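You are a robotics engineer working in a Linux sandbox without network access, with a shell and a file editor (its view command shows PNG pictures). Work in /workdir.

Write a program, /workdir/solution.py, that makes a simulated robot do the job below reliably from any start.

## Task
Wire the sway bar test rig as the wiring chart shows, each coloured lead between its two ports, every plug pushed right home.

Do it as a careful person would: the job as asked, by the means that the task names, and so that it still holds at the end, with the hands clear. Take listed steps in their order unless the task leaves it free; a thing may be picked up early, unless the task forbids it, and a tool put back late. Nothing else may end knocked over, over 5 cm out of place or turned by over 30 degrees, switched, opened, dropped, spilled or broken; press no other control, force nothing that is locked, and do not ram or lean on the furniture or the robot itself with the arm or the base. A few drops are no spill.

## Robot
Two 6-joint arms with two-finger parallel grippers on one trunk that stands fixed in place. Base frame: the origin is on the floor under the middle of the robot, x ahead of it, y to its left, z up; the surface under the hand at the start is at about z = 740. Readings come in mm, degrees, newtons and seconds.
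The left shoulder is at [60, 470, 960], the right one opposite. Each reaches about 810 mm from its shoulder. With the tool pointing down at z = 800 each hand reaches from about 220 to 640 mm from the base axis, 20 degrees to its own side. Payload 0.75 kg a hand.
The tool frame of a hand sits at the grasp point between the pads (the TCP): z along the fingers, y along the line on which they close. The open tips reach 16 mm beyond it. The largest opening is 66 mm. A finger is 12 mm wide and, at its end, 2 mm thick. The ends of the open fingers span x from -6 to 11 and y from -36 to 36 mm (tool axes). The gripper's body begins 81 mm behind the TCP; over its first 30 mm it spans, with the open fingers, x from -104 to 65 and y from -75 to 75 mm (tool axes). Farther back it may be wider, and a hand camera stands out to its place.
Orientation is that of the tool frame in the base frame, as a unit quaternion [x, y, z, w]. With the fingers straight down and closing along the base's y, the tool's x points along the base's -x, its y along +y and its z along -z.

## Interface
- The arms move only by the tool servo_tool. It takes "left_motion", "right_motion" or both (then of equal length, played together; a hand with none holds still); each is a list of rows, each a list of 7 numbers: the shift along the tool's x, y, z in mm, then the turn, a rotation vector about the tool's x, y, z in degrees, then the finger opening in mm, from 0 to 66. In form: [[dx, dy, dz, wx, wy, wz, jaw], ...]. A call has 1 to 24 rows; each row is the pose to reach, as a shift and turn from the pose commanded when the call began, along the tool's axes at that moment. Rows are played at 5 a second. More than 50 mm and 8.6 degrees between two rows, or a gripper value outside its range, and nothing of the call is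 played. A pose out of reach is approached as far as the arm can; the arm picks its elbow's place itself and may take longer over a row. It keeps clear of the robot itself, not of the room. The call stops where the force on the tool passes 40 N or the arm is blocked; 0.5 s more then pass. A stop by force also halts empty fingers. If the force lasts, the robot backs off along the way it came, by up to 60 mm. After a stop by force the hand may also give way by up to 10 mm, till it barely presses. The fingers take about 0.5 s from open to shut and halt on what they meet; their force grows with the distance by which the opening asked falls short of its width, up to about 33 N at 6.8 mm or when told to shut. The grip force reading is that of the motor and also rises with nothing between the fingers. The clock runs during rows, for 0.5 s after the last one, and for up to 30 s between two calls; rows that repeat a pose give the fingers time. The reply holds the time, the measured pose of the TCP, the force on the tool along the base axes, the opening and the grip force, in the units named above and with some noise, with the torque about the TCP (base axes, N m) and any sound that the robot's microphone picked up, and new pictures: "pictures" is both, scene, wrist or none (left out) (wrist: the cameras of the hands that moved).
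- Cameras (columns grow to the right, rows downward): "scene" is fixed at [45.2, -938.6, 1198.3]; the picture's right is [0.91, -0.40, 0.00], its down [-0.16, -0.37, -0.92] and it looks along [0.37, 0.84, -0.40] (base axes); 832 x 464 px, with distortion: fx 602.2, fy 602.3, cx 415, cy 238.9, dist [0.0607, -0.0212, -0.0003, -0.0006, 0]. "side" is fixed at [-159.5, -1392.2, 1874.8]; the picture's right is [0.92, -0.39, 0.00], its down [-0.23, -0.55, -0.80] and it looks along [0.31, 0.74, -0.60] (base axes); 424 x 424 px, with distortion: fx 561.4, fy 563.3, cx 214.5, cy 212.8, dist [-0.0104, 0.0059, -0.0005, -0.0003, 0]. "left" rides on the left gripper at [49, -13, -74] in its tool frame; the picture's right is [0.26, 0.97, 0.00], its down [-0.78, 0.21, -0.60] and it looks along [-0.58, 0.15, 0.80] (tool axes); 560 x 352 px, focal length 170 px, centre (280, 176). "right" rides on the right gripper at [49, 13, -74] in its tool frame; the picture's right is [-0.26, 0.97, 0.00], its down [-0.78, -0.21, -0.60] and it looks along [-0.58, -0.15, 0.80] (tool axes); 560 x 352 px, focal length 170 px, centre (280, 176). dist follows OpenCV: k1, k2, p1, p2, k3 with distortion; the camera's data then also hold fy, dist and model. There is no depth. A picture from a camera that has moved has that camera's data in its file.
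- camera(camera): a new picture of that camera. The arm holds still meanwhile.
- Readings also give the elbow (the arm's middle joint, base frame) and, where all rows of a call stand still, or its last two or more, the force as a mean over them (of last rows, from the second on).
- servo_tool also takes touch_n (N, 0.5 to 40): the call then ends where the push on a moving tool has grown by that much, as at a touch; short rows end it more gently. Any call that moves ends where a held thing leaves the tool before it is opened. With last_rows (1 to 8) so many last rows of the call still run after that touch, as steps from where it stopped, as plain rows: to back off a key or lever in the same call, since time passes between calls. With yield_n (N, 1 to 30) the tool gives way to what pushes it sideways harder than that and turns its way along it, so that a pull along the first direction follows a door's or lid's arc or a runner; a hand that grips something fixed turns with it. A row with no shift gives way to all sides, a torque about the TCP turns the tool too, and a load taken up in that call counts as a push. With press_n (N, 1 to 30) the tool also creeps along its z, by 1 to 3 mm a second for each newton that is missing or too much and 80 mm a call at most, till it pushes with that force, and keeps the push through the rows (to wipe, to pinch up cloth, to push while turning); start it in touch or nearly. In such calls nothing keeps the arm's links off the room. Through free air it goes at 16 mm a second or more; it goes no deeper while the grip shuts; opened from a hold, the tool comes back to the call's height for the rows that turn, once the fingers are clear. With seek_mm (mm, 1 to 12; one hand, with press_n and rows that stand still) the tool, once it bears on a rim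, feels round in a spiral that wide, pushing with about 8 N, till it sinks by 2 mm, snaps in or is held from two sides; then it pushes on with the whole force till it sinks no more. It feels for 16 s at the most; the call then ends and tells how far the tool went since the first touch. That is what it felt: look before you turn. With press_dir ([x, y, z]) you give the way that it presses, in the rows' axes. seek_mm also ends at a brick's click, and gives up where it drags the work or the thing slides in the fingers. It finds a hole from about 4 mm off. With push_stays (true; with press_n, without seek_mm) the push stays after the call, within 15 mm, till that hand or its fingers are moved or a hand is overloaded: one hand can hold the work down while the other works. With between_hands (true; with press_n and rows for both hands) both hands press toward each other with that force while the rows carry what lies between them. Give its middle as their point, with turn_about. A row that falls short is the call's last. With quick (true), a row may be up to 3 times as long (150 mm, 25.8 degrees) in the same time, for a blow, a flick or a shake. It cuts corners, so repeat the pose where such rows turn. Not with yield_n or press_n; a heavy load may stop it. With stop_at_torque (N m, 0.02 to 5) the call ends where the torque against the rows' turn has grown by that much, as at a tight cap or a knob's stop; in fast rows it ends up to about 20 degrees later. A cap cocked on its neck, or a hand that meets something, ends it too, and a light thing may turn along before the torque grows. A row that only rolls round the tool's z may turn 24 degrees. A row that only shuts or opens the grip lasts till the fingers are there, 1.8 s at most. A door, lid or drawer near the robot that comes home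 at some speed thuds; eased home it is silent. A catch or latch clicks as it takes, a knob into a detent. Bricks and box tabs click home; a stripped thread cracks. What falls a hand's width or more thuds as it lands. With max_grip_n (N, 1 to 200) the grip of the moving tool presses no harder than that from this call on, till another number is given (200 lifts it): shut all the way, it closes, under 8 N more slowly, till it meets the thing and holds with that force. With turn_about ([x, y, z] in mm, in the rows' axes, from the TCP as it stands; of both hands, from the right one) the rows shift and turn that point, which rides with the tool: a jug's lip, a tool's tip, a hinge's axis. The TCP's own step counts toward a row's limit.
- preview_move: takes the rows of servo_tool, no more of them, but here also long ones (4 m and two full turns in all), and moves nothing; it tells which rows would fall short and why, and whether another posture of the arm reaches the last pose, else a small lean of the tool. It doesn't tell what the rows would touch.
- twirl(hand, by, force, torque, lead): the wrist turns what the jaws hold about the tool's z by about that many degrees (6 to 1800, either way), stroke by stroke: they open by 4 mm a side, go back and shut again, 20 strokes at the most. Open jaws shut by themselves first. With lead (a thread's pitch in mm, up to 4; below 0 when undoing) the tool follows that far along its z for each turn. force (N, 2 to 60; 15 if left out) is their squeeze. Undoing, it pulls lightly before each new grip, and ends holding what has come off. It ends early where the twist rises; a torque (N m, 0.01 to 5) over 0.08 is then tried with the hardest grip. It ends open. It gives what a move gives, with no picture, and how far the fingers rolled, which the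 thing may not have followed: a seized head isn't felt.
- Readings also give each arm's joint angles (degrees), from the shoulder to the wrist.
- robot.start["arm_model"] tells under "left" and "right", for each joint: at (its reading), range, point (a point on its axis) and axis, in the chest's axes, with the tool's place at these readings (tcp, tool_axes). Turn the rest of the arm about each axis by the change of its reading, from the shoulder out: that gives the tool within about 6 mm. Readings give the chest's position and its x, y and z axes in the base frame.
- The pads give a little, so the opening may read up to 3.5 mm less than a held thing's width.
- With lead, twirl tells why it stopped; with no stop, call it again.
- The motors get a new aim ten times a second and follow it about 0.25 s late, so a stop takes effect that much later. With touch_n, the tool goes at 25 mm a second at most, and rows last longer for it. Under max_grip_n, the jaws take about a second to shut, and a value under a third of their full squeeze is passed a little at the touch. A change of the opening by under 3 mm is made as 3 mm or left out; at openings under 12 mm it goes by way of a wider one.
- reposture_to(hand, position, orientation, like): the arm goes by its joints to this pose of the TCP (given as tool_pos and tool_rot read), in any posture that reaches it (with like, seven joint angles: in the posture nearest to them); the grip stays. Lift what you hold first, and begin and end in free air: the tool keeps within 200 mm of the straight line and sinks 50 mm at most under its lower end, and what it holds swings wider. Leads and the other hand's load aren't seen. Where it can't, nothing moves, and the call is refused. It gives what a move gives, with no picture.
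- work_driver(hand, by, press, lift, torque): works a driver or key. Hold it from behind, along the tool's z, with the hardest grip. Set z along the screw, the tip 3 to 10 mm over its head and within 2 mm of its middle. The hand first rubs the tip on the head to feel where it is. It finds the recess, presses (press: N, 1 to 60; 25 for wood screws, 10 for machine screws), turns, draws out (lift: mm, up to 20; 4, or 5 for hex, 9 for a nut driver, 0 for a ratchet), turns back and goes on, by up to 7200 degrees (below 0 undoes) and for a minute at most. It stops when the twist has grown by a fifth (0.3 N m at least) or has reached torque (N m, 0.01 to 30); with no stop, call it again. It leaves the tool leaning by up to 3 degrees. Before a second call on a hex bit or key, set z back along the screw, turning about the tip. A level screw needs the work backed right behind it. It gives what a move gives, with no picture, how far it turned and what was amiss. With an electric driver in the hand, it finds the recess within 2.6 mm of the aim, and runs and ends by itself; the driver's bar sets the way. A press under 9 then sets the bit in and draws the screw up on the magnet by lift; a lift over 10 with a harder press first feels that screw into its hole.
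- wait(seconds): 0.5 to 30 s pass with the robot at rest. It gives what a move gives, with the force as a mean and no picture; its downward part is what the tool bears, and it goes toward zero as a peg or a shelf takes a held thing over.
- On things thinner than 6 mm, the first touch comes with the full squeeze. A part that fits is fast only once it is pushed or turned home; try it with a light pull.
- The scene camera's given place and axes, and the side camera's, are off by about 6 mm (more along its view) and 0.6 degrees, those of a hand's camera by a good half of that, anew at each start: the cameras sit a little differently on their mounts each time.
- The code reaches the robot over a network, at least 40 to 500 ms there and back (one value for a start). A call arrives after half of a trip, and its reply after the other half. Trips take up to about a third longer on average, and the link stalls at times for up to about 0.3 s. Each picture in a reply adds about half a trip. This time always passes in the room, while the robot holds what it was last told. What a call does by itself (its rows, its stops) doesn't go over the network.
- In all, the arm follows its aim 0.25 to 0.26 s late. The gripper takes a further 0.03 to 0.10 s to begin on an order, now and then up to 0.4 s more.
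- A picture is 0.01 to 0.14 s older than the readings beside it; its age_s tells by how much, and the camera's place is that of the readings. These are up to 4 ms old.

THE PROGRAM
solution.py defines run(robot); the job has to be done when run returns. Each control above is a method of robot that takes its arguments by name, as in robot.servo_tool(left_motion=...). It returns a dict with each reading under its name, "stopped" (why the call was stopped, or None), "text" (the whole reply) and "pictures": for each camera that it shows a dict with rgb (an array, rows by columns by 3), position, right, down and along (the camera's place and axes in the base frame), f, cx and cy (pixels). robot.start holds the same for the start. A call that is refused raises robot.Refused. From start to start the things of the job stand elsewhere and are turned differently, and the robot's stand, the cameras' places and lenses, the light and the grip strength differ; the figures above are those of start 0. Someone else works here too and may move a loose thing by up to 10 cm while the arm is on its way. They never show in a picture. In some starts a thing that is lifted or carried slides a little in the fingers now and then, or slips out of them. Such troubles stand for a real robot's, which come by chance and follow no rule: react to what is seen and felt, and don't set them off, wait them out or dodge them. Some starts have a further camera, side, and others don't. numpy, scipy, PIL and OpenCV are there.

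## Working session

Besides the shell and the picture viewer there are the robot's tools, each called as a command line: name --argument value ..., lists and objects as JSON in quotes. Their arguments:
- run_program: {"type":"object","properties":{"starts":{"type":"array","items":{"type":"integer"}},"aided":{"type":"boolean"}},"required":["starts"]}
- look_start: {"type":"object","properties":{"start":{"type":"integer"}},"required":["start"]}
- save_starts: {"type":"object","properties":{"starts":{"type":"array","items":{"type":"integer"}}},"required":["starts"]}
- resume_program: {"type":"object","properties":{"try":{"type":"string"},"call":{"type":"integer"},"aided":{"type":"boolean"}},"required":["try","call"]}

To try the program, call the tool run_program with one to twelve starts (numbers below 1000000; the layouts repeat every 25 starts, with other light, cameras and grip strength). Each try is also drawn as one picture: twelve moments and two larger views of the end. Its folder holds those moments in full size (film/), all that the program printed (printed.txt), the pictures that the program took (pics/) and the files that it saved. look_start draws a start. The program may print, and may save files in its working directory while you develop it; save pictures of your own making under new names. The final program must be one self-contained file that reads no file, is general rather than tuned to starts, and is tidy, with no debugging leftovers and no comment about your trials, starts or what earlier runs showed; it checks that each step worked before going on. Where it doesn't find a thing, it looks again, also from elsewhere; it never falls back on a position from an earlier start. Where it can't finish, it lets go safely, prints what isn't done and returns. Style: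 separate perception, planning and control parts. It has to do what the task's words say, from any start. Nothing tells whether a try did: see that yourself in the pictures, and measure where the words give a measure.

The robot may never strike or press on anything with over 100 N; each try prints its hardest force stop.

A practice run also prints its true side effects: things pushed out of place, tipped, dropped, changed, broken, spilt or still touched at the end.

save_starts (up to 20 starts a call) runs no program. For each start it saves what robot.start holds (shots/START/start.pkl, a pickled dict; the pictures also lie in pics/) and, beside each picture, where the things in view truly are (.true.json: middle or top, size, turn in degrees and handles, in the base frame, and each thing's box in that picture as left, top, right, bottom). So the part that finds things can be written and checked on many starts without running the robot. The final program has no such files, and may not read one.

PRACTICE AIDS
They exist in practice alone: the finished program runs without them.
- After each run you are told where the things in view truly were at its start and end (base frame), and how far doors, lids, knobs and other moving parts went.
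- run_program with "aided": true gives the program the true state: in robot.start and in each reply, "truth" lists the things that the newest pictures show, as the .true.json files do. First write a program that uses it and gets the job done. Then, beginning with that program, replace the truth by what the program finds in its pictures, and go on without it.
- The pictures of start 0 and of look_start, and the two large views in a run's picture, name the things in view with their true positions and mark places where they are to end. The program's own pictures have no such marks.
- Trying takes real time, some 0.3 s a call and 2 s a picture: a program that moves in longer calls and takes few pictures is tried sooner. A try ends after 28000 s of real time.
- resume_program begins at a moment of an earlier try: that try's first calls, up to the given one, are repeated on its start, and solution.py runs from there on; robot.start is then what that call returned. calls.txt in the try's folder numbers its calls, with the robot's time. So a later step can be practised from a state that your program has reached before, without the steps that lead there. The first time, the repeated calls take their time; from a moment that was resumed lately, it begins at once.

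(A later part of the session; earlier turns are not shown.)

```bash
cd /workdir && ls -la . src dev && wc -l src/*.py && cat build.sh && cat src/d_plan.py
```

```text
.:
total 112
drwxr-xr-x  8 agent agent  4096 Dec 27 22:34 .
drwxr-xr-x 22 root  root   4096 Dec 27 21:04 ..
-rwxr-xr-x  1 agent agent   140 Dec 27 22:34 build.sh
drwxr-xr-x  3 agent agent  4096 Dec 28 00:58 dev
drwxr-xr-x  2 agent agent  4096 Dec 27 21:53 pics
drwxr-xr-x 36 agent agent  4096 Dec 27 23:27 runs
drwxr-xr-x 14 agent agent  4096 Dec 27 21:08 shots
-rw-r--r--  1 agent agent 73791 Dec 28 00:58 solution.py
drwxr-xr-x  2 agent agent  4096 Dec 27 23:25 src
drwxr-xr-x  3 agent agent  4096 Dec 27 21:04 start0

dev:
total 204
drwxr-xr-x 3 agent agent 4096 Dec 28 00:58 .
drwxr-xr-x 8 agent agent 4096 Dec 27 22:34 ..
-rw-r--r-- 1 agent agent  873 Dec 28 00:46 brief.py
-rw-r--r-- 1 agent agent 2029 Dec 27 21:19 cal0.py
-rw-r--r-- 1 agent agent 3481 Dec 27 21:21 cal1.py
-rw-r--r-- 1 agent agent  166 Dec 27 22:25 ch0.py
-rw-r--r-- 1 agent agent  444 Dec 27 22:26 ch1.py
-rw-r--r-- 1 agent agent  676 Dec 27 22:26 ch2.py
-rw-r--r-- 1 agent agent  239 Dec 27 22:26 ch3.py
-rw-r--r-- 1 agent agent  593 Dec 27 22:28 ch4.py
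-rw-r--r-- 1 agent agent  293 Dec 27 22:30 ch5.py
-rw-r--r-- 1 agent agent  734 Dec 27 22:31 ch6.py
-rw-r--r-- 1 agent agent 1659 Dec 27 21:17 ctl0.py
-rw-r--r-- 1 agent agent 3545 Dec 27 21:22 ctl1.py
-rw-r--r-- 1 agent agent  909 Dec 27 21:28 ctl2.py
-rw-r--r-- 1 agent agent 3446 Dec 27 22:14 design.py
-rw-r--r-- 1 agent agent  328 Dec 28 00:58 ed.py
-rw-r--r-- 1 agent agent 2625 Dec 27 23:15 edge.py
-rw-r--r-- 1 agent agent  914 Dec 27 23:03 f0.py
-rw-r--r-- 1 agent agent 1629 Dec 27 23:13 f1.py
-rw-r--r-- 1 agent agent 1124 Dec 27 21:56 fing0.py
-rw-r--r-- 1 agent agent 1537 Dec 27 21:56 fing1.py
-rw-r--r-- 1 agent agent 2948 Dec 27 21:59 fing2.py
-rw-r--r-- 1 agent agent 2962 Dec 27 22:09 fing3.py
-rw-r--r-- 1 agent agent 1943 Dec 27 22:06 fing4.py
-rw-r--r-- 1 agent agent 1130 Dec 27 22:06 fing5.py
-rw-r--r-- 1 agent agent 2642 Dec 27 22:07 fing6.py
-rw-r--r-- 1 agent agent 3025 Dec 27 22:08 fing7.py
-rw-r--r-- 1 agent agent  899 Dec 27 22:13 fing8.py
-rw-r--r-- 1 agent agent 2833 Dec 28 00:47 lib.py
-rw-r--r-- 1 agent agent  778 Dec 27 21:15 mont.py
-rw-r--r-- 1 agent agent 1579 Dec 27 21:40 ov0.py
-rw-r--r-- 1 agent agent  692 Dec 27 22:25 ov1.py
-rw-r--r-- 1 agent agent  562 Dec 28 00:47 pics.py
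-rw-r--r-- 1 agent agent  966 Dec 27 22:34 r0.py
-rw-r--r-- 1 agent agent 1185 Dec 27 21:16 ring0.py
-rw-r--r-- 1 agent agent 1040 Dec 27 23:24 show.py
drwxr-xr-x 2 agent agent 4096 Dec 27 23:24 src_v1
-rw-r--r-- 1 agent agent 1435 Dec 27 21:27 stiff.py
-rw-r--r-- 1 agent agent  437 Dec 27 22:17 t1.py
-rw-r--r-- 1 agent agent 1631 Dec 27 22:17 t2.py
-rw-r--r-- 1 agent agent  970 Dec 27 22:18 t3.py
-rw-r--r-- 1 agent agent 1270 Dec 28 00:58 t4.py
-rw-r--r-- 1 agent agent  561 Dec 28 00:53 t5.py
-rw-r--r-- 1 agent agent 1031 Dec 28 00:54 t6.py
-rw-r--r-- 1 agent agent  885 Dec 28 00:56 t7.py
-rw-r--r-- 1 agent agent  714 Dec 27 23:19 top.py
-rw-r--r-- 1 agent agent  635 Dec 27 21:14 u.py
-rw-r--r-- 1 agent agent 2675 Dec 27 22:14 x_collect.py
-rw-r--r-- 1 agent agent 2503 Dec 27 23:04 x_push.py

src:
total 96
drwxr-xr-x 2 agent agent  4096 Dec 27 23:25 .
drwxr-xr-x 8 agent agent  4096 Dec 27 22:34 ..
-rw-r--r-- 1 agent agent  4553 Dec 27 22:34 a_geometry.py
-rw-r--r-- 1 agent agent 11160 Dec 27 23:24 b_calib.py
-rw-r--r-- 1 agent agent 12159 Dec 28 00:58 c_plugs.py
-rw-r--r-- 1 agent agent  3431 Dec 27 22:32 c_wiring.py
-rw-r--r-- 1 agent agent 13398 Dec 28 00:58 d_plan.py
-rw-r--r-- 1 agent agent  1417 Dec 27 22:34 dbg.py
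-rw-r--r-- 1 agent agent 11026 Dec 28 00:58 e_arm.py
-rw-r--r-- 1 agent agent 16647 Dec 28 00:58 f_job.py
  127 src/a_geometry.py
  208 src/b_calib.py
  233 src/c_plugs.py
   63 src/c_wiring.py
  259 src/d_plan.py
   26 src/dbg.py
  233 src/e_arm.py
  338 src/f_job.py
 1487 total
#!/bin/bash
cd /workdir/src; cat [a-f]_*.py dbg.py > ../solution.py; python3 -c "import ast;ast.parse(open('/workdir/solution.py').read())"
# ======================================================================================
# Planning
# ======================================================================================

EASY_POSTURE = np.array([35.0, 25, 90, 0, 65, 35])
COMFORT = np.array([[-70, 120], [-60, 66], [22, 152], [-130, 130], [14, 120], [-165, 165]])
OPEN, PAD_DEPTH, BODY_END = 66.0, 10.0, -16.0
USUAL_HOLD = (hand_pose(-4 * X) @ Pose(-PAD_DEPTH * Z)).inverse()  # a plug's pose in the tool's frame
RIG_SKIN = np.array([[x, y, z] for y in np.arange(-334, 335, 6.0)
                     for x, z in [(0, z) for z in range(-35, 40, 6)] + [(x, 40) for x in range(0, 91, 10)]])
PLUG_SKIN = np.concatenate([box_corners(range(-16, 13, 4), (-7, 0, 7), (-7, 7)), box_corners(range(-44, -16, 4), (-3, 3), [3])])


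def comfortable(joints):
    return ((joints > COMFORT[:, 0]) & (joints < COMFORT[:, 1])).all()


def reaches(calibration, tool):
    """Whether an arm takes a tool pose well clear of its limits."""
    if length(tool @ (-200 * Z) - calibration.kinematics.points[1]) > 630:
        return False
    joints = calibration.joints(tool, EASY_POSTURE)
    return comfortable(joints) and length(calibration.tool(joints).p - tool.p) < 0.5


def clearance(tool, opening, points):
    """About how far the hand stays from some points."""
    local = tool.inverse() @ points
    x, y, z = local.T
    up = 16 - z
    fingers = np.max([-up, abs(x - 2) - np.minimum(6 + 0.36 * up, 28), 0.9 * (abs(y) - opening / 2 - 3 - 0.45 * up)], 0)
    body = np.max([z + 81, abs(x + 20) - 85, abs(y) - 75], 0)
    return np.min([fingers, body, length(local - (49, 0, -74)) - 30], initial=np.inf)


@dataclass
class Bench:
    """What is known of the work."""

    rig: Pose
    wiring: list = None                                # each socket's colour
    loose: list = field(default_factory=list)          # the plugs on the table
    filled: dict = field(default_factory=dict)         # the sockets that hold their plug, with the depth that shows
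    home: set = field(default_factory=set)             # those where it is right home
    presses: Counter = field(default_factory=Counter)  # how often each socket's plug was gripped anew
    failed: list = field(default_factory=list)         # the plugs, as they lay, that could not be taken up

    def obstacles(self):
        seated = [at_socket(self.rig, socket) @ PLUG_SKIN for socket in self.filled]
        return np.concatenate([self.rig @ RIG_SKIN, *seated])

    def empty(self, colour):
        return [socket for socket in range(12) if self.wiring[socket] == colour and socket not in self.filled]

    def fill(self, socket, home):
        self.filled[socket] = None
        self.home = self.home | {socket} if home else self.home - {socket}

    def clear(self, socket):
        del self.filled[socket]
        self.home.discard(socket)

    def missing(self):
        """How many plugs are neither in a socket nor known to lie somewhere."""
        return 12 - len(self.filled) - len(self.loose)

    def failures(self, plug):
        return sum(other.colour == plug.colour and length(other.pose.p - plug.pose.p) < 20 for other in self.failed)

    def view(self, picture):
        """A view of the table, without the plugs that stick in the rig."""
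        return View(picture, self.rig, [at_socket(self.rig, socket) @ PLUG_SPACE for socket in self.filled])

    def update(self, view):
        """Replaces what was known of the loose plugs in a view by what it shows."""
        loose = []
        for colour in filter(self.empty, COLOURS):
            found = find_plugs(view, colour, self.rig)
            found += [Plug(colour, plug.pose, 0.98 * plug.match, plug.area, plug.clutter)
                      for plug in self.loose if plug.colour == colour and not view.shows_well(plug.pose)]
            found = sorted(distinct(found), key=lambda plug: 0.05 * self.failures(plug) - plug.trust)
            loose += found[:len(self.empty(colour))]
        self.loose = distinct(loose)


def plan_look(arm, point, distance=115.0, heading=0.0):
    """A tool pose from which the hand's camera sees a point of the table from high above, or None."""
    for tilt, roll in ((0, 0), (10, 0), (20, 0), (10, 12), (20, 12), (10, 24), (20, 24), (30, 24)):
        axes = hand_pose(point, heading, tilt, -arm.sign * roll)
        tool = axes @ Pose((-8, 0, -distance / -axes.R[2, 2]))
        if reaches(arm.calibration, tool):
            return tool
    return None


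@dataclass
class Grip:
    """A firm grip has the plug's body, pin forward; any other only serves to lay the plug out better."""

    tool: Pose
    opening: float
    cost: float = 0.0
    firm: bool = True
    crowded: bool = False                           # something lies beside the plug, between the fingers
    up: np.ndarray = field(default_factory=Z.copy)  # the way from which the fingers come


def grip_pose(plug_pose, rig, tilt, along=-4.0, lift=0.0, swing=0.0, roll=0.0):
    """The tool pose for a place along a plug, with the fingers' ends at least `lift` over the table."""
    tool = plug_pose @ hand_pose(along * X, swing, tilt, roll) @ Pose(-PAD_DEPTH * Z)
    lowest = (tool @ box_corners((-3, 8), (-8, 8), [16]))[:, 2].min()
    return tool.shifted(max(0, table_height(rig) + lift - lowest) * Z)


def grip_places(plug, failures):
    """Places along a plug for the fingers, the best first, as (cost, along, opening, crowded).

    After a failure the fingers try another place, and after more they take the boot or the cord.
    """
    places = []
    for along, opening in [*itertools.product((-4, -7, -1, -10, 2, 5), (26, 20)), (-22, 20), (-22, 15), (-33, 15)]:
        level = abs(AROUND_X - along) <= 8
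        on_top = plug.clutter[level & (abs(AROUND_Y) <= 5)].mean()
        beside = plug.clutter[level & (abs(AROUND_Y) > 8) & (abs(AROUND_Y) <= opening / 2 + 3)].mean()
        cost = 6 * on_top + 4 * beside + 0.03 * abs(along + 4) + 0.1 * (opening < 26)
        places.append((cost + (failures if along > BODY_END else 1.5), along, opening, beside > 0.08))
    places.sort()
    return [place for place in places if failures % 2 == 0 or abs(place[1] - places[0][1]) > 5]


def plan_grip(arm, plug, bench):
    """The best grip on a loose plug, or None. Where a cord lies beside it, the fingers stay over that cord."""
    obstacles, places = bench.obstacles(), grip_places(plug, bench.failures(plug))
    obstacles = obstacles[length(obstacles - plug.pose.p) < 200]
    for swing, roll in itertools.product((0, 180), (0, 18, -18)):
        tilts = [tilt for tilt in (20, 10, 30, 0, 40, -10)
                 if reaches(arm.calibration, grip_pose(plug.pose, bench.rig, tilt, -4, 10, swing, roll))]
        for (cost, along, opening, crowded), tilt in itertools.product(places, tilts):
            on_body = along > BODY_END
            tool = grip_pose(plug.pose, bench.rig, tilt, along, 4.0 * (crowded and on_body), swing, roll)
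            up = (plug.pose @ hand_pose(0 * X, swing, 0, roll)).R @ -Z
            if min(clearance(tool.shifted(height * up), opening, obstacles) for height in (0, 15, 30)) > 1.5:
                return Grip(tool, opening, cost, on_body and not (swing or roll) and 0 <= tilt <= 30, crowded, up)
    return None


def plan_roll(arm, socket, held, rig):
    """The least roll about its pin with which an arm brings a held plug home in a socket, or None."""
    for roll in -arm.sign * np.array([0, 8, 16, 22, 28]):
        if reaches(arm.calibration, at_socket(rig, socket, PIN_LENGTH + 8, roll) @ held.inverse()):
            return roll
    return None


def burial(pose, socket, rig):
    """How far, from 0 to 1, a plug on the table lies under a socket's plug and the raised part of its cord."""
    x, y, _ = rig.inverse() @ pose.p - SOCKETS[socket]
    return np.exp(-(y / 36) ** 4) * ramp(x, -135, -70)


def hindrance(plug, socket, bench):
    """How much a plug in a socket would get in the way of the loose ones, or drag its twin along.

    A lead and the rig form a loop. A plug that lies in it and must go to a socket outside would hook its cord.
    """
    seated = at_socket(bench.rig, socket).p
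    others = [other for other in bench.loose if other is not plug]
    twins = [other.pose.p for other in others if other.colour == plug.colour]
    cost = sum(length(twin - seated) for twin in twins) / 250
    cost += 4 * sum(burial(other.pose, socket, bench.rig) for other in others)
    twins += [at_socket(bench.rig, other).p for other in bench.filled if bench.wiring[other] == plug.colour]
    ends = [end[1] for end in (seated, *twins)]
    for colour in set(COLOURS) - {plug.colour}:
        inside = sum(min(ends) - 20 < other.pose.p[1] < max(ends) + 20 for other in others if other.colour == colour)
        room = sum(min(ends) < at_socket(bench.rig, empty).p[1] < max(ends) for empty in bench.empty(colour))
        cost += 1.0 * inside + 3 * max(0, inside - room)
    return cost


@dataclass
class Move:
    """An arm takes a plug to a socket; with no socket, it lays the plug out on the table for a taker."""

    cost: float
    arm: object
    plug: Plug
    socket: int = None
    taker: object = None


def plan_move(arms, bench, busy):
    """The move that is the surest and hinders the later ones least, or None."""
    moves, clearings = [], []
    rolls = {(arm, socket): plan_roll(arm, socket, USUAL_HOLD, bench.rig)
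             for arm in arms for socket in range(12) if socket not in bench.filled}
    for (arm, other), plug in itertools.product((arms, arms[::-1]), bench.loose):
        grip = plan_grip(arm, plug, bench)
        if grip is None:
            continue
        cost = grip.cost + 0.2 * (arm is not busy) + 0.5 * bench.failures(plug) + 2 * (1 - plug.trust)
        clearings.append(Move(cost + 3 * (not grip.firm), arm, plug, taker=arm))
        for socket in bench.empty(plug.colour):
            total, roll = cost + hindrance(plug, socket, bench), rolls[arm, socket]
            if not grip.firm:
                moves.append(Move(total + 2, arm, plug, taker=arm))
            elif roll is not None:
                moves.append(Move(total + abs(roll) / 40, arm, plug, socket))
            elif rolls[other, socket] is not None:
                moves.append(Move(total + 2.5, arm, plug, taker=other))
    best = min(moves, key=lambda move: move.cost, default=None)
    if best is None or best.socket is None:
        return best
    first = [move for move in clearings if move.plug is not best.plug and bench.failures(move.plug) < 3
             and burial(move.plug.pose, best.socket, bench.rig) > 0.4]
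    return min(first, key=lambda move: move.cost, default=best)


def plan_spot(arm, taker, held, bench, view, near):
    """Where an arm lays a held plug on bare table so that `taker` can grip it: the tool's pose, or None.

    Where its twin sticks in the rig, the plug points away from that, since its cord would turn it so anyway.
    """
    rig, obstacles = bench.rig, bench.obstacles()
    twins = [rig @ (SOCKETS[socket] - 220 * X) for socket in bench.filled if bench.wiring[socket] == held.colour]
    xs, ys = rig.p[0] + np.arange(-230, -50.0, 2), near[1] + np.arange(-130, 131.0, 2)
    busy = 1 - view.from_above(~view.hidden * (1 - view.things), xs, ys, table_height(rig) + 2)
    busy = 8 * cv2.GaussianBlur(busy, (0, 0), 6) + 12 * cv2.GaussianBlur(busy, (0, 0), 13)
    spots = []
    for i, j in itertools.product(range(0, len(xs), 5), range(0, len(ys), 5)):
        place = np.array([xs[i], ys[j], table_height(rig) + PLUG_HALF_WIDTH])
        cost = busy[i, j] + length(place[:2] - near) / 200 + 3 * ramp(xs[i] - rig.p[0], -135, -60)
        cost += sum(ramp(length(plug.pose.p - place), 70, 30) for plug in bench.loose)
        easy = sum(np.clip((place[1] - twin[1]) / 3, -45, 45) for twin in twins)
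        spots += [(cost + abs(heading - easy) / 60, *place, heading) for heading in (0, 25, -25, 45, -45, 80, -80)]
    for _, *place, heading in sorted(spots)[:2000]:
        pose = lying(place, heading)
        if all(any(reaches(taker.calibration, grip_pose(pose.shifted(aside * Y), rig, tilt)) for tilt in (20, 10, 0))
               for aside in (-25, 25)):
            for roll in (0, 10, 20):
                tool = (pose @ Pose((1 + roll / 5) * Z, turn(-arm.sign * roll * X))) @ held.pose.inverse()
                if reaches(arm.calibration, tool) and clearance(tool, 30, obstacles) > 8:
                    return tool
    return None


def plan_carry(start, held, goal, bench, height):
    """The tool's way with a plug: back out from under what lies on its front, up, and along behind the sockets."""
    rig, plug, path = bench.rig, start @ held, [start]
    if plug.p[2] < rig.p[2] - 15:
        low = start.shifted(5 * Z)
        buried = any(burial(plug, socket, rig) > 0.2 for socket in bench.filled)
        out = buried * max(0, (rig.inverse() @ plug @ (PIN_TIP * X))[0] + 50) * X
        ways = [low.shifted(-way) for way in (25 * unit(plug.R[:, 0] * [1, 1, 0]) + out, out)]
        path = [low] + [way for way in ways if clearance(way, 14, bench.obstacles()) > 3 and way.p[0] <= low.p[0]][:1]
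    start, level, back = path[-1], table_height(rig) + height, rig.p[0] - 82
    path += [start.shifted(max(0, level - 15 - start.p[2]) * Z)]
    return path + [Pose((min(pose.p[0], back), pose.p[1], level), pose.R) for pose in (start, goal)] + [goal]
```

```bash
cd /workdir && cat src/f_job.py
```

```text
# ======================================================================================
# The job
# ======================================================================================

SEARCH_PLANE = lying((545, -100, 775), 0)  # upright across the table; the first pictures are searched on it
# Hand poses for pictures, for the left arm; the right one mirrors them. Place, heading, tilt:
FAR_LOOKS = ((400, 60, 900, 0, 50), (390, 130, 900, -5, 45), (400, 0, 890, -10, 50))
# Share of the way out to the rig's end, distance from its face, height, heading, tilt, roll:
NEAR_LOOKS = ((1.0, 65, 850, -15, 45, 0), (1.0, 70, 805, 15, 20, 0), (0.8, 65, 860, 0, 45, 20),
              (0.4, 65, 830, 15, 20, 0), (0.2, 70, 830, -30, 5, 0), (0.1, 80, 820, 0, 25, -20),
              (0.0, 65, 860, -15, 45, 0))
# Place in the rig's frame, tilt:
CHART_LOOKS = ((0, -30, 290, 62), (-40, 30, 280, 60), (-40, -100, 280, 60), (-80, -30, 250, 60), (-110, -30, 190, 60))
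# By how much each further round of pictures is taken from elsewhere.
ELSEWHERE = np.array([(0, 0, 0), (-25, 45, 20), (-10, -45, 10), (-45, 20, 40), (0, 80, 25)], float)
CARRY_HEIGHT, DRAG_HEIGHT = 70.0, 38.0  # of the tool over the table
MOST_STEPS, MOST_PRESSES = 50, 6


class Job:
    def __init__(self, robot):
        self.arms = [Arm(robot, side) for side in SIDES]
        self.bench = Bench(SEARCH_PLANE)
        self.busy = None  # the arm that is over the table
        self.held = None  # the plug that it holds, with its pose in the tool's frame
        self.surveys = 0
        self.missed = 0   # how many plugs the last survey did not find
        self.idle = 0     # how many surveys in a row have shown nothing to do

    # ---- Looking ----

    def park(self, arm):
        tool = arm.tool
        arm.jaw = OPEN
        arm.travel(tool.shifted(max(0, 880 - tool.p[2]) * Z), hand_pose((330, 380 * arm.sign, 980), tilt=10))

    def use(self, arm):
        """Clears the table for an arm."""
        if self.busy not in (arm, None):
            self.park(self.busy)
        self.busy = arm

    def look_from(self, arm, place, heading, tilt, roll=0):
        """A list of one picture, with the fingers tilted as far toward `tilt` as the arm allows; else of none."""
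        for less in (0, 8, 16, 24):
            tool = hand_pose(place, heading, tilt - less, roll)
            if reaches(arm.calibration, tool):
                self.use(arm)
                arm.travel(tool)
                return [arm.look()]
        dbg("unreachable look", arm.side, place)
        return []

    def look_at(self, arm, point, distance=115.0):
        """A picture of a point of the table from above, or None where the arm can't get one."""
        tool = plan_look(arm, np.r_[point[:2], table_height(self.bench.rig)], distance)
        if tool is None:
            return None
        self.use(arm)
        arm.jaw = OPEN
        arm.travel(arm.tool.shifted(max(0, 850 - arm.tool.p[2]) * Z), tool)
        return arm.look()

    def fit_rig(self, pictures, edges, least):
        """Fits the rig and the arms to the rings in the pictures, if that explains so many rings for each arm."""
        sightings, rig = [], self.bench.rig
        for arm in self.arms:
            for picture in map(arm.calibration.place, pictures[arm]):
                rings = find_rings(picture, rig)
                named = (name_rings_by_place if edges else name_rings_by_pattern)(picture, rings, rig)
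                sightings += [(arm.side, picture, named)] * bool(named)
        fitted, rig = adjust({arm.side: arm.calibration for arm in self.arms}, rig, sightings, edges)
        explained = Counter()
        for side, picture, named in sightings:
            explained[side] += count_explained(picture, named, rig, fitted[side])
        dbg("rings", [(side[0], len(named)) for side, _, named in sightings], dict(explained), rig.p, rig.heading)
        if min(explained[side] for side in SIDES) < least:
            return False
        self.bench.rig = rig
        for arm in self.arms:
            arm.calibration = fitted[arm.side]
        return True

    def find_rig(self, pictures):
        for shift in ELSEWHERE:
            for arm, (x, y, z, heading, tilt) in itertools.product(self.arms, FAR_LOOKS):
                pictures[arm] += self.look_from(arm, (x, y * arm.sign, z) + shift, heading * arm.sign, tilt)
            if self.fit_rig(pictures, {}, least=12):
                return
        raise Setback("the rig was not found")

    def calibrate(self, pictures):
        """Learns from close pictures of the rig where each arm's tool and camera truly are."""
        for shift in ELSEWHERE:
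            rig = self.bench.rig
            for arm, (share, back, z, heading, tilt, roll) in itertools.product(self.arms[::-1], NEAR_LOOKS):
                inner, outer = 30 * arm.sign, (rig @ SOCKETS[0 if arm.sign > 0 else 11])[1]
                place = (rig.p[0] - back, inner + share * (outer - inner), z) + shift
                pictures[arm] += self.look_from(arm, place, heading * arm.sign, tilt, roll * arm.sign)
            edges = {arm.side: (pictures[arm][0], find_finger_edges(pictures[arm])) for arm in self.arms}
            if self.fit_rig(pictures, edges, least=25) and self.fit_rig(pictures, edges, least=40):
                dbg_cal(self)
                return
        raise Setback("the sockets were not seen well enough")

    def find_wiring(self):
        rig = self.bench.rig
        arm = self.arms[int(rig.p[1] < 0)]
        for shift, (*place, tilt) in itertools.product(ELSEWHERE[:3], CHART_LOOKS):
            for picture in self.look_from(arm, rig @ place + shift * [1, 1, 0], 0, tilt):
                self.bench.wiring = read_chart(picture, rig)
            if self.bench.wiring:
                return
        raise Setback("the chart could not be read")

    def survey(self):
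        """Looks the table over for the loose plugs, each time from other places."""
        bench, shift = self.bench, ELSEWHERE[self.surveys % len(ELSEWHERE)]
        self.surveys += 1
        for row, y in enumerate((-330, -150, 20, 170, 340)[::-self.busy.sign]):
            for x in (-160, -70)[::(-1) ** row]:
                point = bench.rig @ (x, y, 0) + shift
                picture = self.look_at(self.arms[int(point[1] < 0)], point, 130)
                if picture:
                    bench.update(bench.view(picture))
        self.missed = bench.missing()
        dbg("survey", [(p.colour, p.pose.p[:2].round().tolist(), round(p.pose.heading), round(p.trust, 2)) for p in bench.loose])

    def look_again(self, arm, point):
        """Looks at the loose plugs round a point from right above it, since they may have moved."""
        picture = self.look_at(arm, point)
        if picture:
            self.bench.update(self.bench.view(picture))

    def look_at_socket(self, socket):
        """Whether a socket shows with a plug in it, and how deep that is, if it shows well."""
        bench = self.bench
        point = at_socket(bench.rig, socket).p - 15 * X
        arm = max(self.arms, key=lambda arm: arm.sign * point[1] + 60 * (arm is self.busy))
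        for shift in ELSEWHERE:
            picture = self.look_at(arm, point + shift)
            if picture:
                bench.update(bench.view(picture))
                depth = seated_depth(View(picture, bench.rig), bench.wiring[socket], bench.rig, socket)
                return not is_bare(picture, bench.rig, socket), depth
        raise Setback("a socket is out of sight")

    # ---- Handling ----

    def pick(self, arm, plug):
        """Takes a loose plug up, after a last look from close by. Tells whether it is held firmly."""
        bench = self.bench
        grip, retry = plan_grip(arm, plug, bench), bench.failures(plug) > 0
        bench.failed.append(plug)
        self.use(arm)
        arm.jaw = 30
        arm.travel(arm.tool.shifted(max(0, 850 - arm.tool.p[2]) * Z), *(grip.tool.shifted(up * grip.up) for up in (80, 38)))
        view = bench.view(arm.look())
        seen = next_to(plug, find_plugs(view, plug.colour, bench.rig), 12)
        if seen is None and not retry:
            raise Setback(f"the {plug.colour} plug does not show from close by")
        bench.failed.pop()
        seen, grip = seen or plug, plan_grip(arm, seen or plug, bench) or grip
        bench.failed.append(plug)
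        dbg("  plug", seen.pose.p, seen.pose.heading, "moved", (plug.pose.inverse() @ seen.pose).p[:2], seen.trust,
            "grip", (seen.pose.inverse() @ grip.tool @ (PAD_DEPTH * Z))[::2], grip.opening, grip.cost, "" if grip.firm else "LOOSE")
        close_on(arm, grip)
        by_faces, by_edges = 12 < arm.gap < 13.8, 17.5 < arm.gap < 19.2 and not grip.crowded
        if not (by_faces or by_edges or (arm.holds and (retry or not grip.firm))):
            raise Setback(f"the {plug.colour} plug was not gripped well")
        bench.failed.pop()
        bench.loose = [other for other in bench.loose if other is not plug]
        self.held = Plug(plug.colour, held_pose(arm.tool, seen.pose.shifted(2 * by_edges * Z)))
        return grip.firm and (by_faces or by_edges)

    def carry(self, arm, tool, height=CARRY_HEIGHT):
        arm.travel(*plan_carry(arm.tool, self.held.pose, tool, self.bench, height), stride=30)
        if not arm.holds:
            raise Setback(f"the {self.held.colour} plug has slipped out of the fingers")

    def lay_down(self, arm, taker, near, view, height=CARRY_HEIGHT):
        """Lays the held plug on a bare spot near a place, and sees where it has come to lie."""
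        tool = plan_spot(arm, taker, self.held, self.bench, view, near)
        if tool is None:
            raise Setback("there is no room to lay a plug down")
        dbg("  spot", (tool @ self.held.pose).p, (tool @ self.held.pose).heading)
        self.carry(arm, tool.shifted(20 * Z), height)
        for lift in (10, 4, 0):
            arm.step(tool.shifted(lift * Z), learn=lift > 5)
        place, self.held = (arm.tool @ self.held.pose).p, None
        let_go(arm, 26)
        self.look_again(arm, place)

    def lay_out(self, move):
        """Lays a plug where it is in nobody's way and its taker can grip it."""
        arm, bench = move.arm, self.bench
        near = np.array([bench.rig.p[0] - 150, move.plug.pose.p[1] if move.taker is arm else 0])
        view = bench.view(self.look_at(arm, near, 130) or arm.look())
        if self.pick(arm, move.plug):
            self.lay_down(arm, move.taker, near, view)
        elif move.taker is arm:
            self.lay_down(arm, arm, near, view, DRAG_HEIGHT)
        else:
            raise Setback("the plug is not held firmly")

    def insert(self, move):
        """Takes a plug to its socket. It comes down in front of that, so that it gets no cord before its face."""
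        arm, socket, rig = move.arm, move.socket, self.bench.rig
        firm = self.pick(arm, move.plug)
        roll = plan_roll(arm, socket, self.held.pose, rig)
        if roll is None or not firm:
            raise Setback("the plug is not held so that it can go in")
        work = Insertion(arm, at_socket(rig, socket, 0, roll), self.held.pose)
        self.carry(arm, work.tool_at(-19).shifted(24 * Z))
        if not work.enter():
            raise Setback("the pin did not find the socket")
        if not work.push_home() and work.draw_out(most=6):
            raise Setback("the pin was not in the socket")
        self.leave(arm, socket, arm.snapped)

    def leave(self, arm, socket, home):
        """Lets go of a plug in a socket, and sees whether it sticks there."""
        bench, self.held = self.bench, None
        bench.fill(socket, home)
        let_go(arm, arm.gap + 9)
        there, bench.filled[socket] = self.look_at_socket(socket)
        if not there:
            bench.clear(socket)
            raise Setback("the plug did not stay in its socket")

    def press_again(self, socket, was_home=False):
        """Grips a plug anew that sticks in its socket, and pushes it home; one that won't go is drawn out."""
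        bench = self.bench
        bench.presses[socket] += 1
        dbg("PRESS", socket, bench.filled[socket], was_home)
        rolls = {arm: plan_roll(arm, socket, USUAL_HOLD, bench.rig) for arm in self.arms}
        arm = min((arm for arm in self.arms if rolls[arm] is not None), key=lambda arm: abs(rolls[arm]))
        pose = at_socket(bench.rig, socket, np.clip(bench.filled[socket] or 11, 8, 14), rolls[arm])
        grip = Grip(pose @ Pose(-2 * X) @ USUAL_HOLD.inverse(), 27, up=pose.R[:, 2])
        self.use(arm)
        arm.jaw = grip.opening
        arm.travel(arm.tool.shifted(max(0, 850 - arm.tool.p[2]) * Z), grip.tool.shifted(65 * grip.up))
        close_on(arm, grip)
        if not arm.holds:
            bench.clear(socket)
            raise Setback("there is no plug in the socket")
        held = held_pose(arm.tool, pose)
        work = Insertion(arm, at_socket(bench.rig, socket, 0, rolls[arm]), held)
        home = work.push_home(most=16 if was_home else 24) or was_home
        if not home and bench.presses[socket] % 2 == 0 and work.draw_out(most=21):
            self.held = Plug(bench.wiring[socket], held)
            bench.clear(socket)
            raise Setback("the plug would not go home")
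        self.leave(arm, socket, home)

    def recover(self):
        """Frees the busy hand, laying down what it holds."""
        arm, rig = self.busy, self.bench.rig
        if self.held and arm.holds:
            arm.relax()
            tool, near = arm.tool, np.array([rig.p[0] - 150, arm.tool.p[1]])
            self.carry(arm, Pose((min(tool.p[0], rig.p[0] - 120), near[1], table_height(rig) + CARRY_HEIGHT), tool.R))
            self.lay_down(arm, arm, near, self.bench.view(arm.look()))
        elif arm.jaw < OPEN:
            self.held = None
            let_go(arm, max(arm.gap + 8, 22))

    # ---- The whole ----

    def inspect(self):
        """Tells whether all plugs are still in their sockets; presses those that seem to have come out a little."""
        bench = self.bench
        for socket in sorted(bench.filled, reverse=self.busy.sign < 0):
            (there, depth), before = self.look_at_socket(socket), bench.filled[socket]
            if not there:
                bench.clear(socket)
            elif depth and before and depth < min(before, PIN_LENGTH - 1.5) - 3 and bench.presses[socket] < MOST_PRESSES:
                bench.filled[socket] = depth
                self.press_again(socket, was_home=True)
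        return len(bench.home) == 12

    def choose_move(self):
        """The best move, chosen anew after a look at its plug; None where there is none."""
        bench, looked = self.bench, []
        for _ in range(4):
            move = plan_move(self.arms, bench, self.busy)
            if move is None or any(length(move.plug.pose.p - place) < 30 for place in looked[-1:]):
                break
            looked.append(move.plug.pose.p)
            self.look_again(move.arm, move.plug.pose.p)
        return plan_move(self.arms, bench, self.busy)

    def next_step(self):
        bench = self.bench
        for socket in bench.filled.keys() - bench.home:
            if bench.presses[socket] < MOST_PRESSES:
                return self.press_again(socket)
        if bench.missing() > self.missed:
            self.survey()
        move = self.choose_move()
        if move is None:
            self.idle += 1
            return self.survey()
        self.idle = 0
        dbg("MOVE", move.arm.side, move.plug.colour, move.plug.pose.p[:2], move.socket, move.taker and "LAYOUT " + move.taker.side, move.cost)
        (self.lay_out if move.taker else self.insert)(move)

    def wire(self):
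        for _ in range(MOST_STEPS):
            try:
                if self.idle > len(ELSEWHERE) or (len(self.bench.home) == 12 and self.inspect()):
                    return
                self.next_step()
            except Setback as setback:
                dbg("SETBACK", setback)
                try:
                    self.recover()
                except Setback as setback:
                    dbg("SETBACK2", setback)
                    self.held = None
                    let_go(self.busy)

    def run(self):
        for arm in self.arms:
            self.park(arm)
        pictures = {arm: [] for arm in self.arms}
        self.find_rig(pictures)
        self.calibrate(pictures)
        self.find_wiring()
        self.wire()
        self.park(self.busy)
        print("home", sorted(self.bench.home), "filled", sorted(self.bench.filled.keys() - self.bench.home))


def run(robot):
    Job(robot).run()
```

```bash
cd /workdir && cat src/e_arm.py
```

```text
# ======================================================================================
# Control
# ======================================================================================

JOINT_STIFFNESS = np.array([1.45, 5.5, 4.1, 1.27, 2.4, 0.25])  # N m for each degree
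LEAST_JOINT_STEP = np.array([0.02, 0.02, 0.02, 0.15, 0.05, 0.15])
# Where a pin feels for its socket, sideways and upward of where that is expected.
TOUCHES = ((0, 0), (0, -3), (0, 3), (0, -6), (0, 6), (3, 0), (-3, 0))
# Each push has a force, a sideways sway and a rocking angle; a pin that is pushed straight tends to bind.
FIRST_PUSHES = ((5, 6, 0), (8, 0, 3), (10, 0, 3))
FURTHER_PUSHES = ((10, 0, 3), (12, 0, 3), (14, 0, 3), (14, 6, 5), (16, 0, 5), (18, 6, 3), (20, 0, 5), (22, 0, 3),
                  (24, 0, 2))
CAUGHT_DEPTH, MOST_DEPTH = 6.0, 22.0  # beyond the second, the fingers are sliding along the plug


class Setback(Exception):
    """A step did not work out; the job looks again and goes on from what it finds."""


class Arm:
    """Moves one tool to true poses, in spite of its soft joints and their friction."""

    def __init__(self, robot, side):
        start = robot.start
        self.robot, self.side, self.sign = robot, side, SIDES[side]
        chest = Pose(start["chest position"], np.transpose(start["chest axes"]))
        self.kinematics = Kinematics(start["arm_model"][side], chest)
        self.calibration = Calibration(self.kinematics)
        # How far each joint's command has to lead it, going down (first row) and going up.
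        self.lead = np.array([[-0.15, -1.1, -0.45, -0.2, -0.3, -0.2], [0.15, 0.35, 0.45, 0.2, 0.1, 0.2]])
        self._read(start)
        self.command, self.jaw, self.snapped = self.joints, OPEN, False

    def _read(self, reply):
        side = self.side
        self.reading = Pose(reply[side + "_tool_pos"], Rotation.from_quat(reply[side + "_tool_rot"]).as_matrix())
        self.joints = self.kinematics.inverse(self.reading, np.array(reply[side + "_joint angles"])[REAL_JOINTS])
        self.gap, self.pictures = reply[side + "_finger_gap"], reply.get("pictures")

    @property
    def tool(self):
        return self.calibration.tool(self.joints)

    @property
    def holds(self):
        return self.jaw == 0 and self.gap > 2

    def _play(self, commands, stride=40.0, hold=0, **options):
        """Leads the joints' command through the given ones. Tells whether it got through unstopped."""
        path, forward = [self.command], self.kinematics.forward
        for goal in commands:
            last = path[-1]
            change = forward(last).inverse() @ forward(goal)
            count = int(max(length(change.p) / stride, length(turn_vector(change.R)) / 6.5, abs(goal - last).max() / 12)) + 1
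            path += list(np.linspace(last, goal, count + 1)[1:])
        path = path[1:] + path[-1:] * hold
        for first in range(0, len(path), 24):
            part, origin = path[first:first + 24], forward(self.command).inverse()
            rows = [[*row.p, *turn_vector(row.R), self.jaw] for row in (origin @ forward(joints) for joints in part)]
            reply = self.robot.servo_tool(**{self.side + "_motion": np.array(rows).tolist()}, **options)
            self._read(reply)
            self.snapped |= "snap" in reply["text"]
            if reply["stopped"] or "out of reach" in reply["text"]:
                dbg("STOP", reply["stopped"], [k + str(v) for k, v in reply.items() if "out of reach" in k])
                if not reply["stopped"]:
                    self._reset_command()
                self.command = self.joints
                return False
            self.command = part[-1]
        return True

    def _reset_command(self):
        """Makes the pose that is read the commanded one."""
        reading = self.reading
        self.robot.reposture_to(hand=self.side, position=reading.p.tolist(), like=np.insert(self.joints, 2, 0).tolist(),
                                orientation=Rotation.from_matrix(reading.R).as_quat().tolist())

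    def _aim(self, goal, start):
        """The joint command that makes the joints go from `start` to `goal` and stay there."""
        return goal + self.lead[(goal > start).astype(int), range(6)]

    def travel(self, *poses, stride=40.0):
        """Goes through some poses in free air: straight, except where that would strain the arm."""
        path, last = [self.joints], self.tool
        for pose in poses:
            count = int(length(pose.p - last.p) / (2.8 * stride)) + 1
            for share in np.linspace(0, 1, count + 1)[1:]:
                joints = self.calibration.joints(last.toward(pose, share), EASY_POSTURE)
                if comfortable(joints) or (share == 1 and pose is poses[-1]):
                    path.append(joints)
            last = pose
        if not self._play([self._aim(goal, start) for start, goal in zip(path, path[1:])], stride, hold=1):
            raise Setback("the arm was stopped on its way")

    def step(self, pose, learn=True):
        """Makes a short, exact move, and learns from it how much lead the joints need here."""
        goal = self.calibration.joints(pose, self.joints)
        moving = abs(goal - self.joints) > LEAST_JOINT_STEP
        which = (goal > self.joints).astype(int), np.arange(6)
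        if not self._play([np.where(moving, self._aim(goal, self.joints), self.command)], stride=15):
            raise Setback("the arm met something")
        if learn:
            self.lead[which] += 0.7 * moving * np.clip(self.command - self.joints - self.lead[which], -0.6, 0.6)

    def push(self, poses, force, place):
        """Goes through some poses against what it touches, with the joints wound up for this force at this place."""
        goals = [self.calibration.joints(pose, self.joints) for pose in poses]
        ahead = self.calibration.joints(poses[0].shifted(5 * unit(force)), self.joints)
        wind = self._aim(ahead, goals[0]) - ahead + self.kinematics.torques(self.joints, force, place) / JOINT_STIFFNESS
        return self._play([goal + wind for goal in goals], stride=8, hold=2)

    def relax(self):
        self._play([self.joints + self.lead.mean(0)], stride=20)

    def set_jaw(self, opening):
        self.jaw = opening
        self._play([self.command], hold=2)

    def look(self):
        self._play([self.command], pictures="wrist")
        return self.calibration.place(Picture(self.pictures[self.side], self.reading, self.joints, self.gap))


def close_on(arm, grip):
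    """Lowers the fingers round a plug and shuts them."""
    arm.jaw = grip.opening
    arm.travel(grip.tool.shifted(16 * grip.up), stride=20)
    for height in (8, 3, 0):
        arm.step(grip.tool.shifted(height * grip.up), learn=height > 5)
    dbg("  down err", (grip.tool.inverse() @ arm.tool).p, (arm.tool.p - grip.tool.p)[2])
    if (arm.tool.p - grip.tool.p) @ grip.up > 6:
        raise Setback("the fingers came down on something")
    arm.set_jaw(0)
    dbg("  gap", arm.gap)


def let_go(arm, opening=22.0):
    """Opens the fingers and draws them off what they held."""
    arm.relax()
    arm.set_jaw(opening)
    away = arm.tool @ Pose(-30 * Z)
    arm.travel(away, away.shifted(40 * Z), stride=20)


def held_pose(tool, plug_pose):
    """A plug's pose in the frame of the tool whose fingers have squared it up."""
    held = tool.inverse() @ plug_pose
    along, across = unit(held.R[:, 0] * [1, 0, 1]), np.sign(held.R[1, 1]) * Y
    return Pose(held.p * [1, 0, 1], np.c_[along, across, np.cross(along, across)])


class Insertion:
    """An arm's work at a socket. `entering` is the plug's pose with its pin's tip in the mouth."""

    def __init__(self, arm, entering, held):
        self.arm, self.mouth, self.held = arm, entering @ Pose(PIN_TIP * X), held @ Pose(PIN_TIP * X)
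        arm.snapped = False

    @property
    def tip(self):
        """The pin's tip: its depth, and how far it lies beside and over the socket's axis."""
        return (self.mouth.inverse() @ self.arm.tool @ self.held).p

    def tool_at(self, depth, aside=0.0, pitch=0.0):
        return self.mouth @ Pose((depth, aside, 0), turn(pitch * Y)) @ self.held.inverse()

    def bear(self, force, sway, rock):
        """Bears on the plug along its pin, swaying and rocking it about its tip. Tells whether the arm went on."""
        depth = self.tip[0] + np.sign(force)
        poses = [self.tool_at(depth, way * sway, way * rock) for way in (0, 1, 1, -1, -1, 0)]
        went_on = self.arm.push(poses, force * self.mouth.R[:, 0], self.mouth @ (depth * X))
        dbg("  push", force, self.tip, "SNAP" * self.arm.snapped)
        if not self.arm.holds:
            raise Setback("the plug has slipped out of the fingers")
        return went_on

    def line_up(self):
        """Brings the pin's tip right in front of the mouth, then up to it."""
        for _ in range(3):
            self.arm.travel(self.tool_at(-19), stride=15)
            for depth in (-14, -10, -6):
                self.arm.step(self.tool_at(depth), learn=depth > -14)
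            dbg("  lined", self.tip)
            if length(self.tip[1:]) < 1:
                break
        for depth in (-3, -1, 1, 3):
            self.arm.step(self.tool_at(depth), learn=False)
            dbg("  creep", depth, self.tip)
            if depth - self.tip[0] > 1.5:
                break

    def enter(self):
        """Feels for the socket till the pin is caught in it. Tells whether it is."""
        expected = self.mouth
        for aside, up in TOUCHES:
            self.mouth, first = expected @ Pose((0, aside, up)), None
            dbg("  touch", aside, up)
            self.line_up()
            for push in FIRST_PUSHES:
                self.bear(*push)
                if self.arm.snapped or self.tip[0] > CAUGHT_DEPTH:
                    return True
                if first is not None and self.tip[0] < min(first + 0.7, 3):
                    break
                first = self.tip[0]
            self.arm.relax()
        self.arm.travel(self.tool_at(-30), stride=15)
        return False

    def push_home(self, most=24):
        """Pushes ever harder till the plug snaps in, and once more to bed it. Tells whether it snapped."""
        for force, sway, rock in FURTHER_PUSHES:
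            if self.arm.snapped:
                self.bear(force, 0, 2)
                break
            if force > most or self.tip[0] > MOST_DEPTH or not self.bear(force, sway, rock):
                break
        self.arm.relax()
        return self.arm.snapped

    def draw_out(self, most):
        """Pulls with up to so much force. Tells whether the plug came out."""
        start = self.tip[0]
        for force in range(6, most + 1, 3):
            if not self.bear(-force, 0, 3 * (force > 6)) or self.tip[0] < start - 9:
                break
        self.arm.relax()
        if self.tip[0] > start - 9:
            return False
        self.arm.travel(self.arm.tool.shifted(-max(0, self.tip[0] + 25) * self.mouth.R[:, 0]), stride=10)
        return True
```

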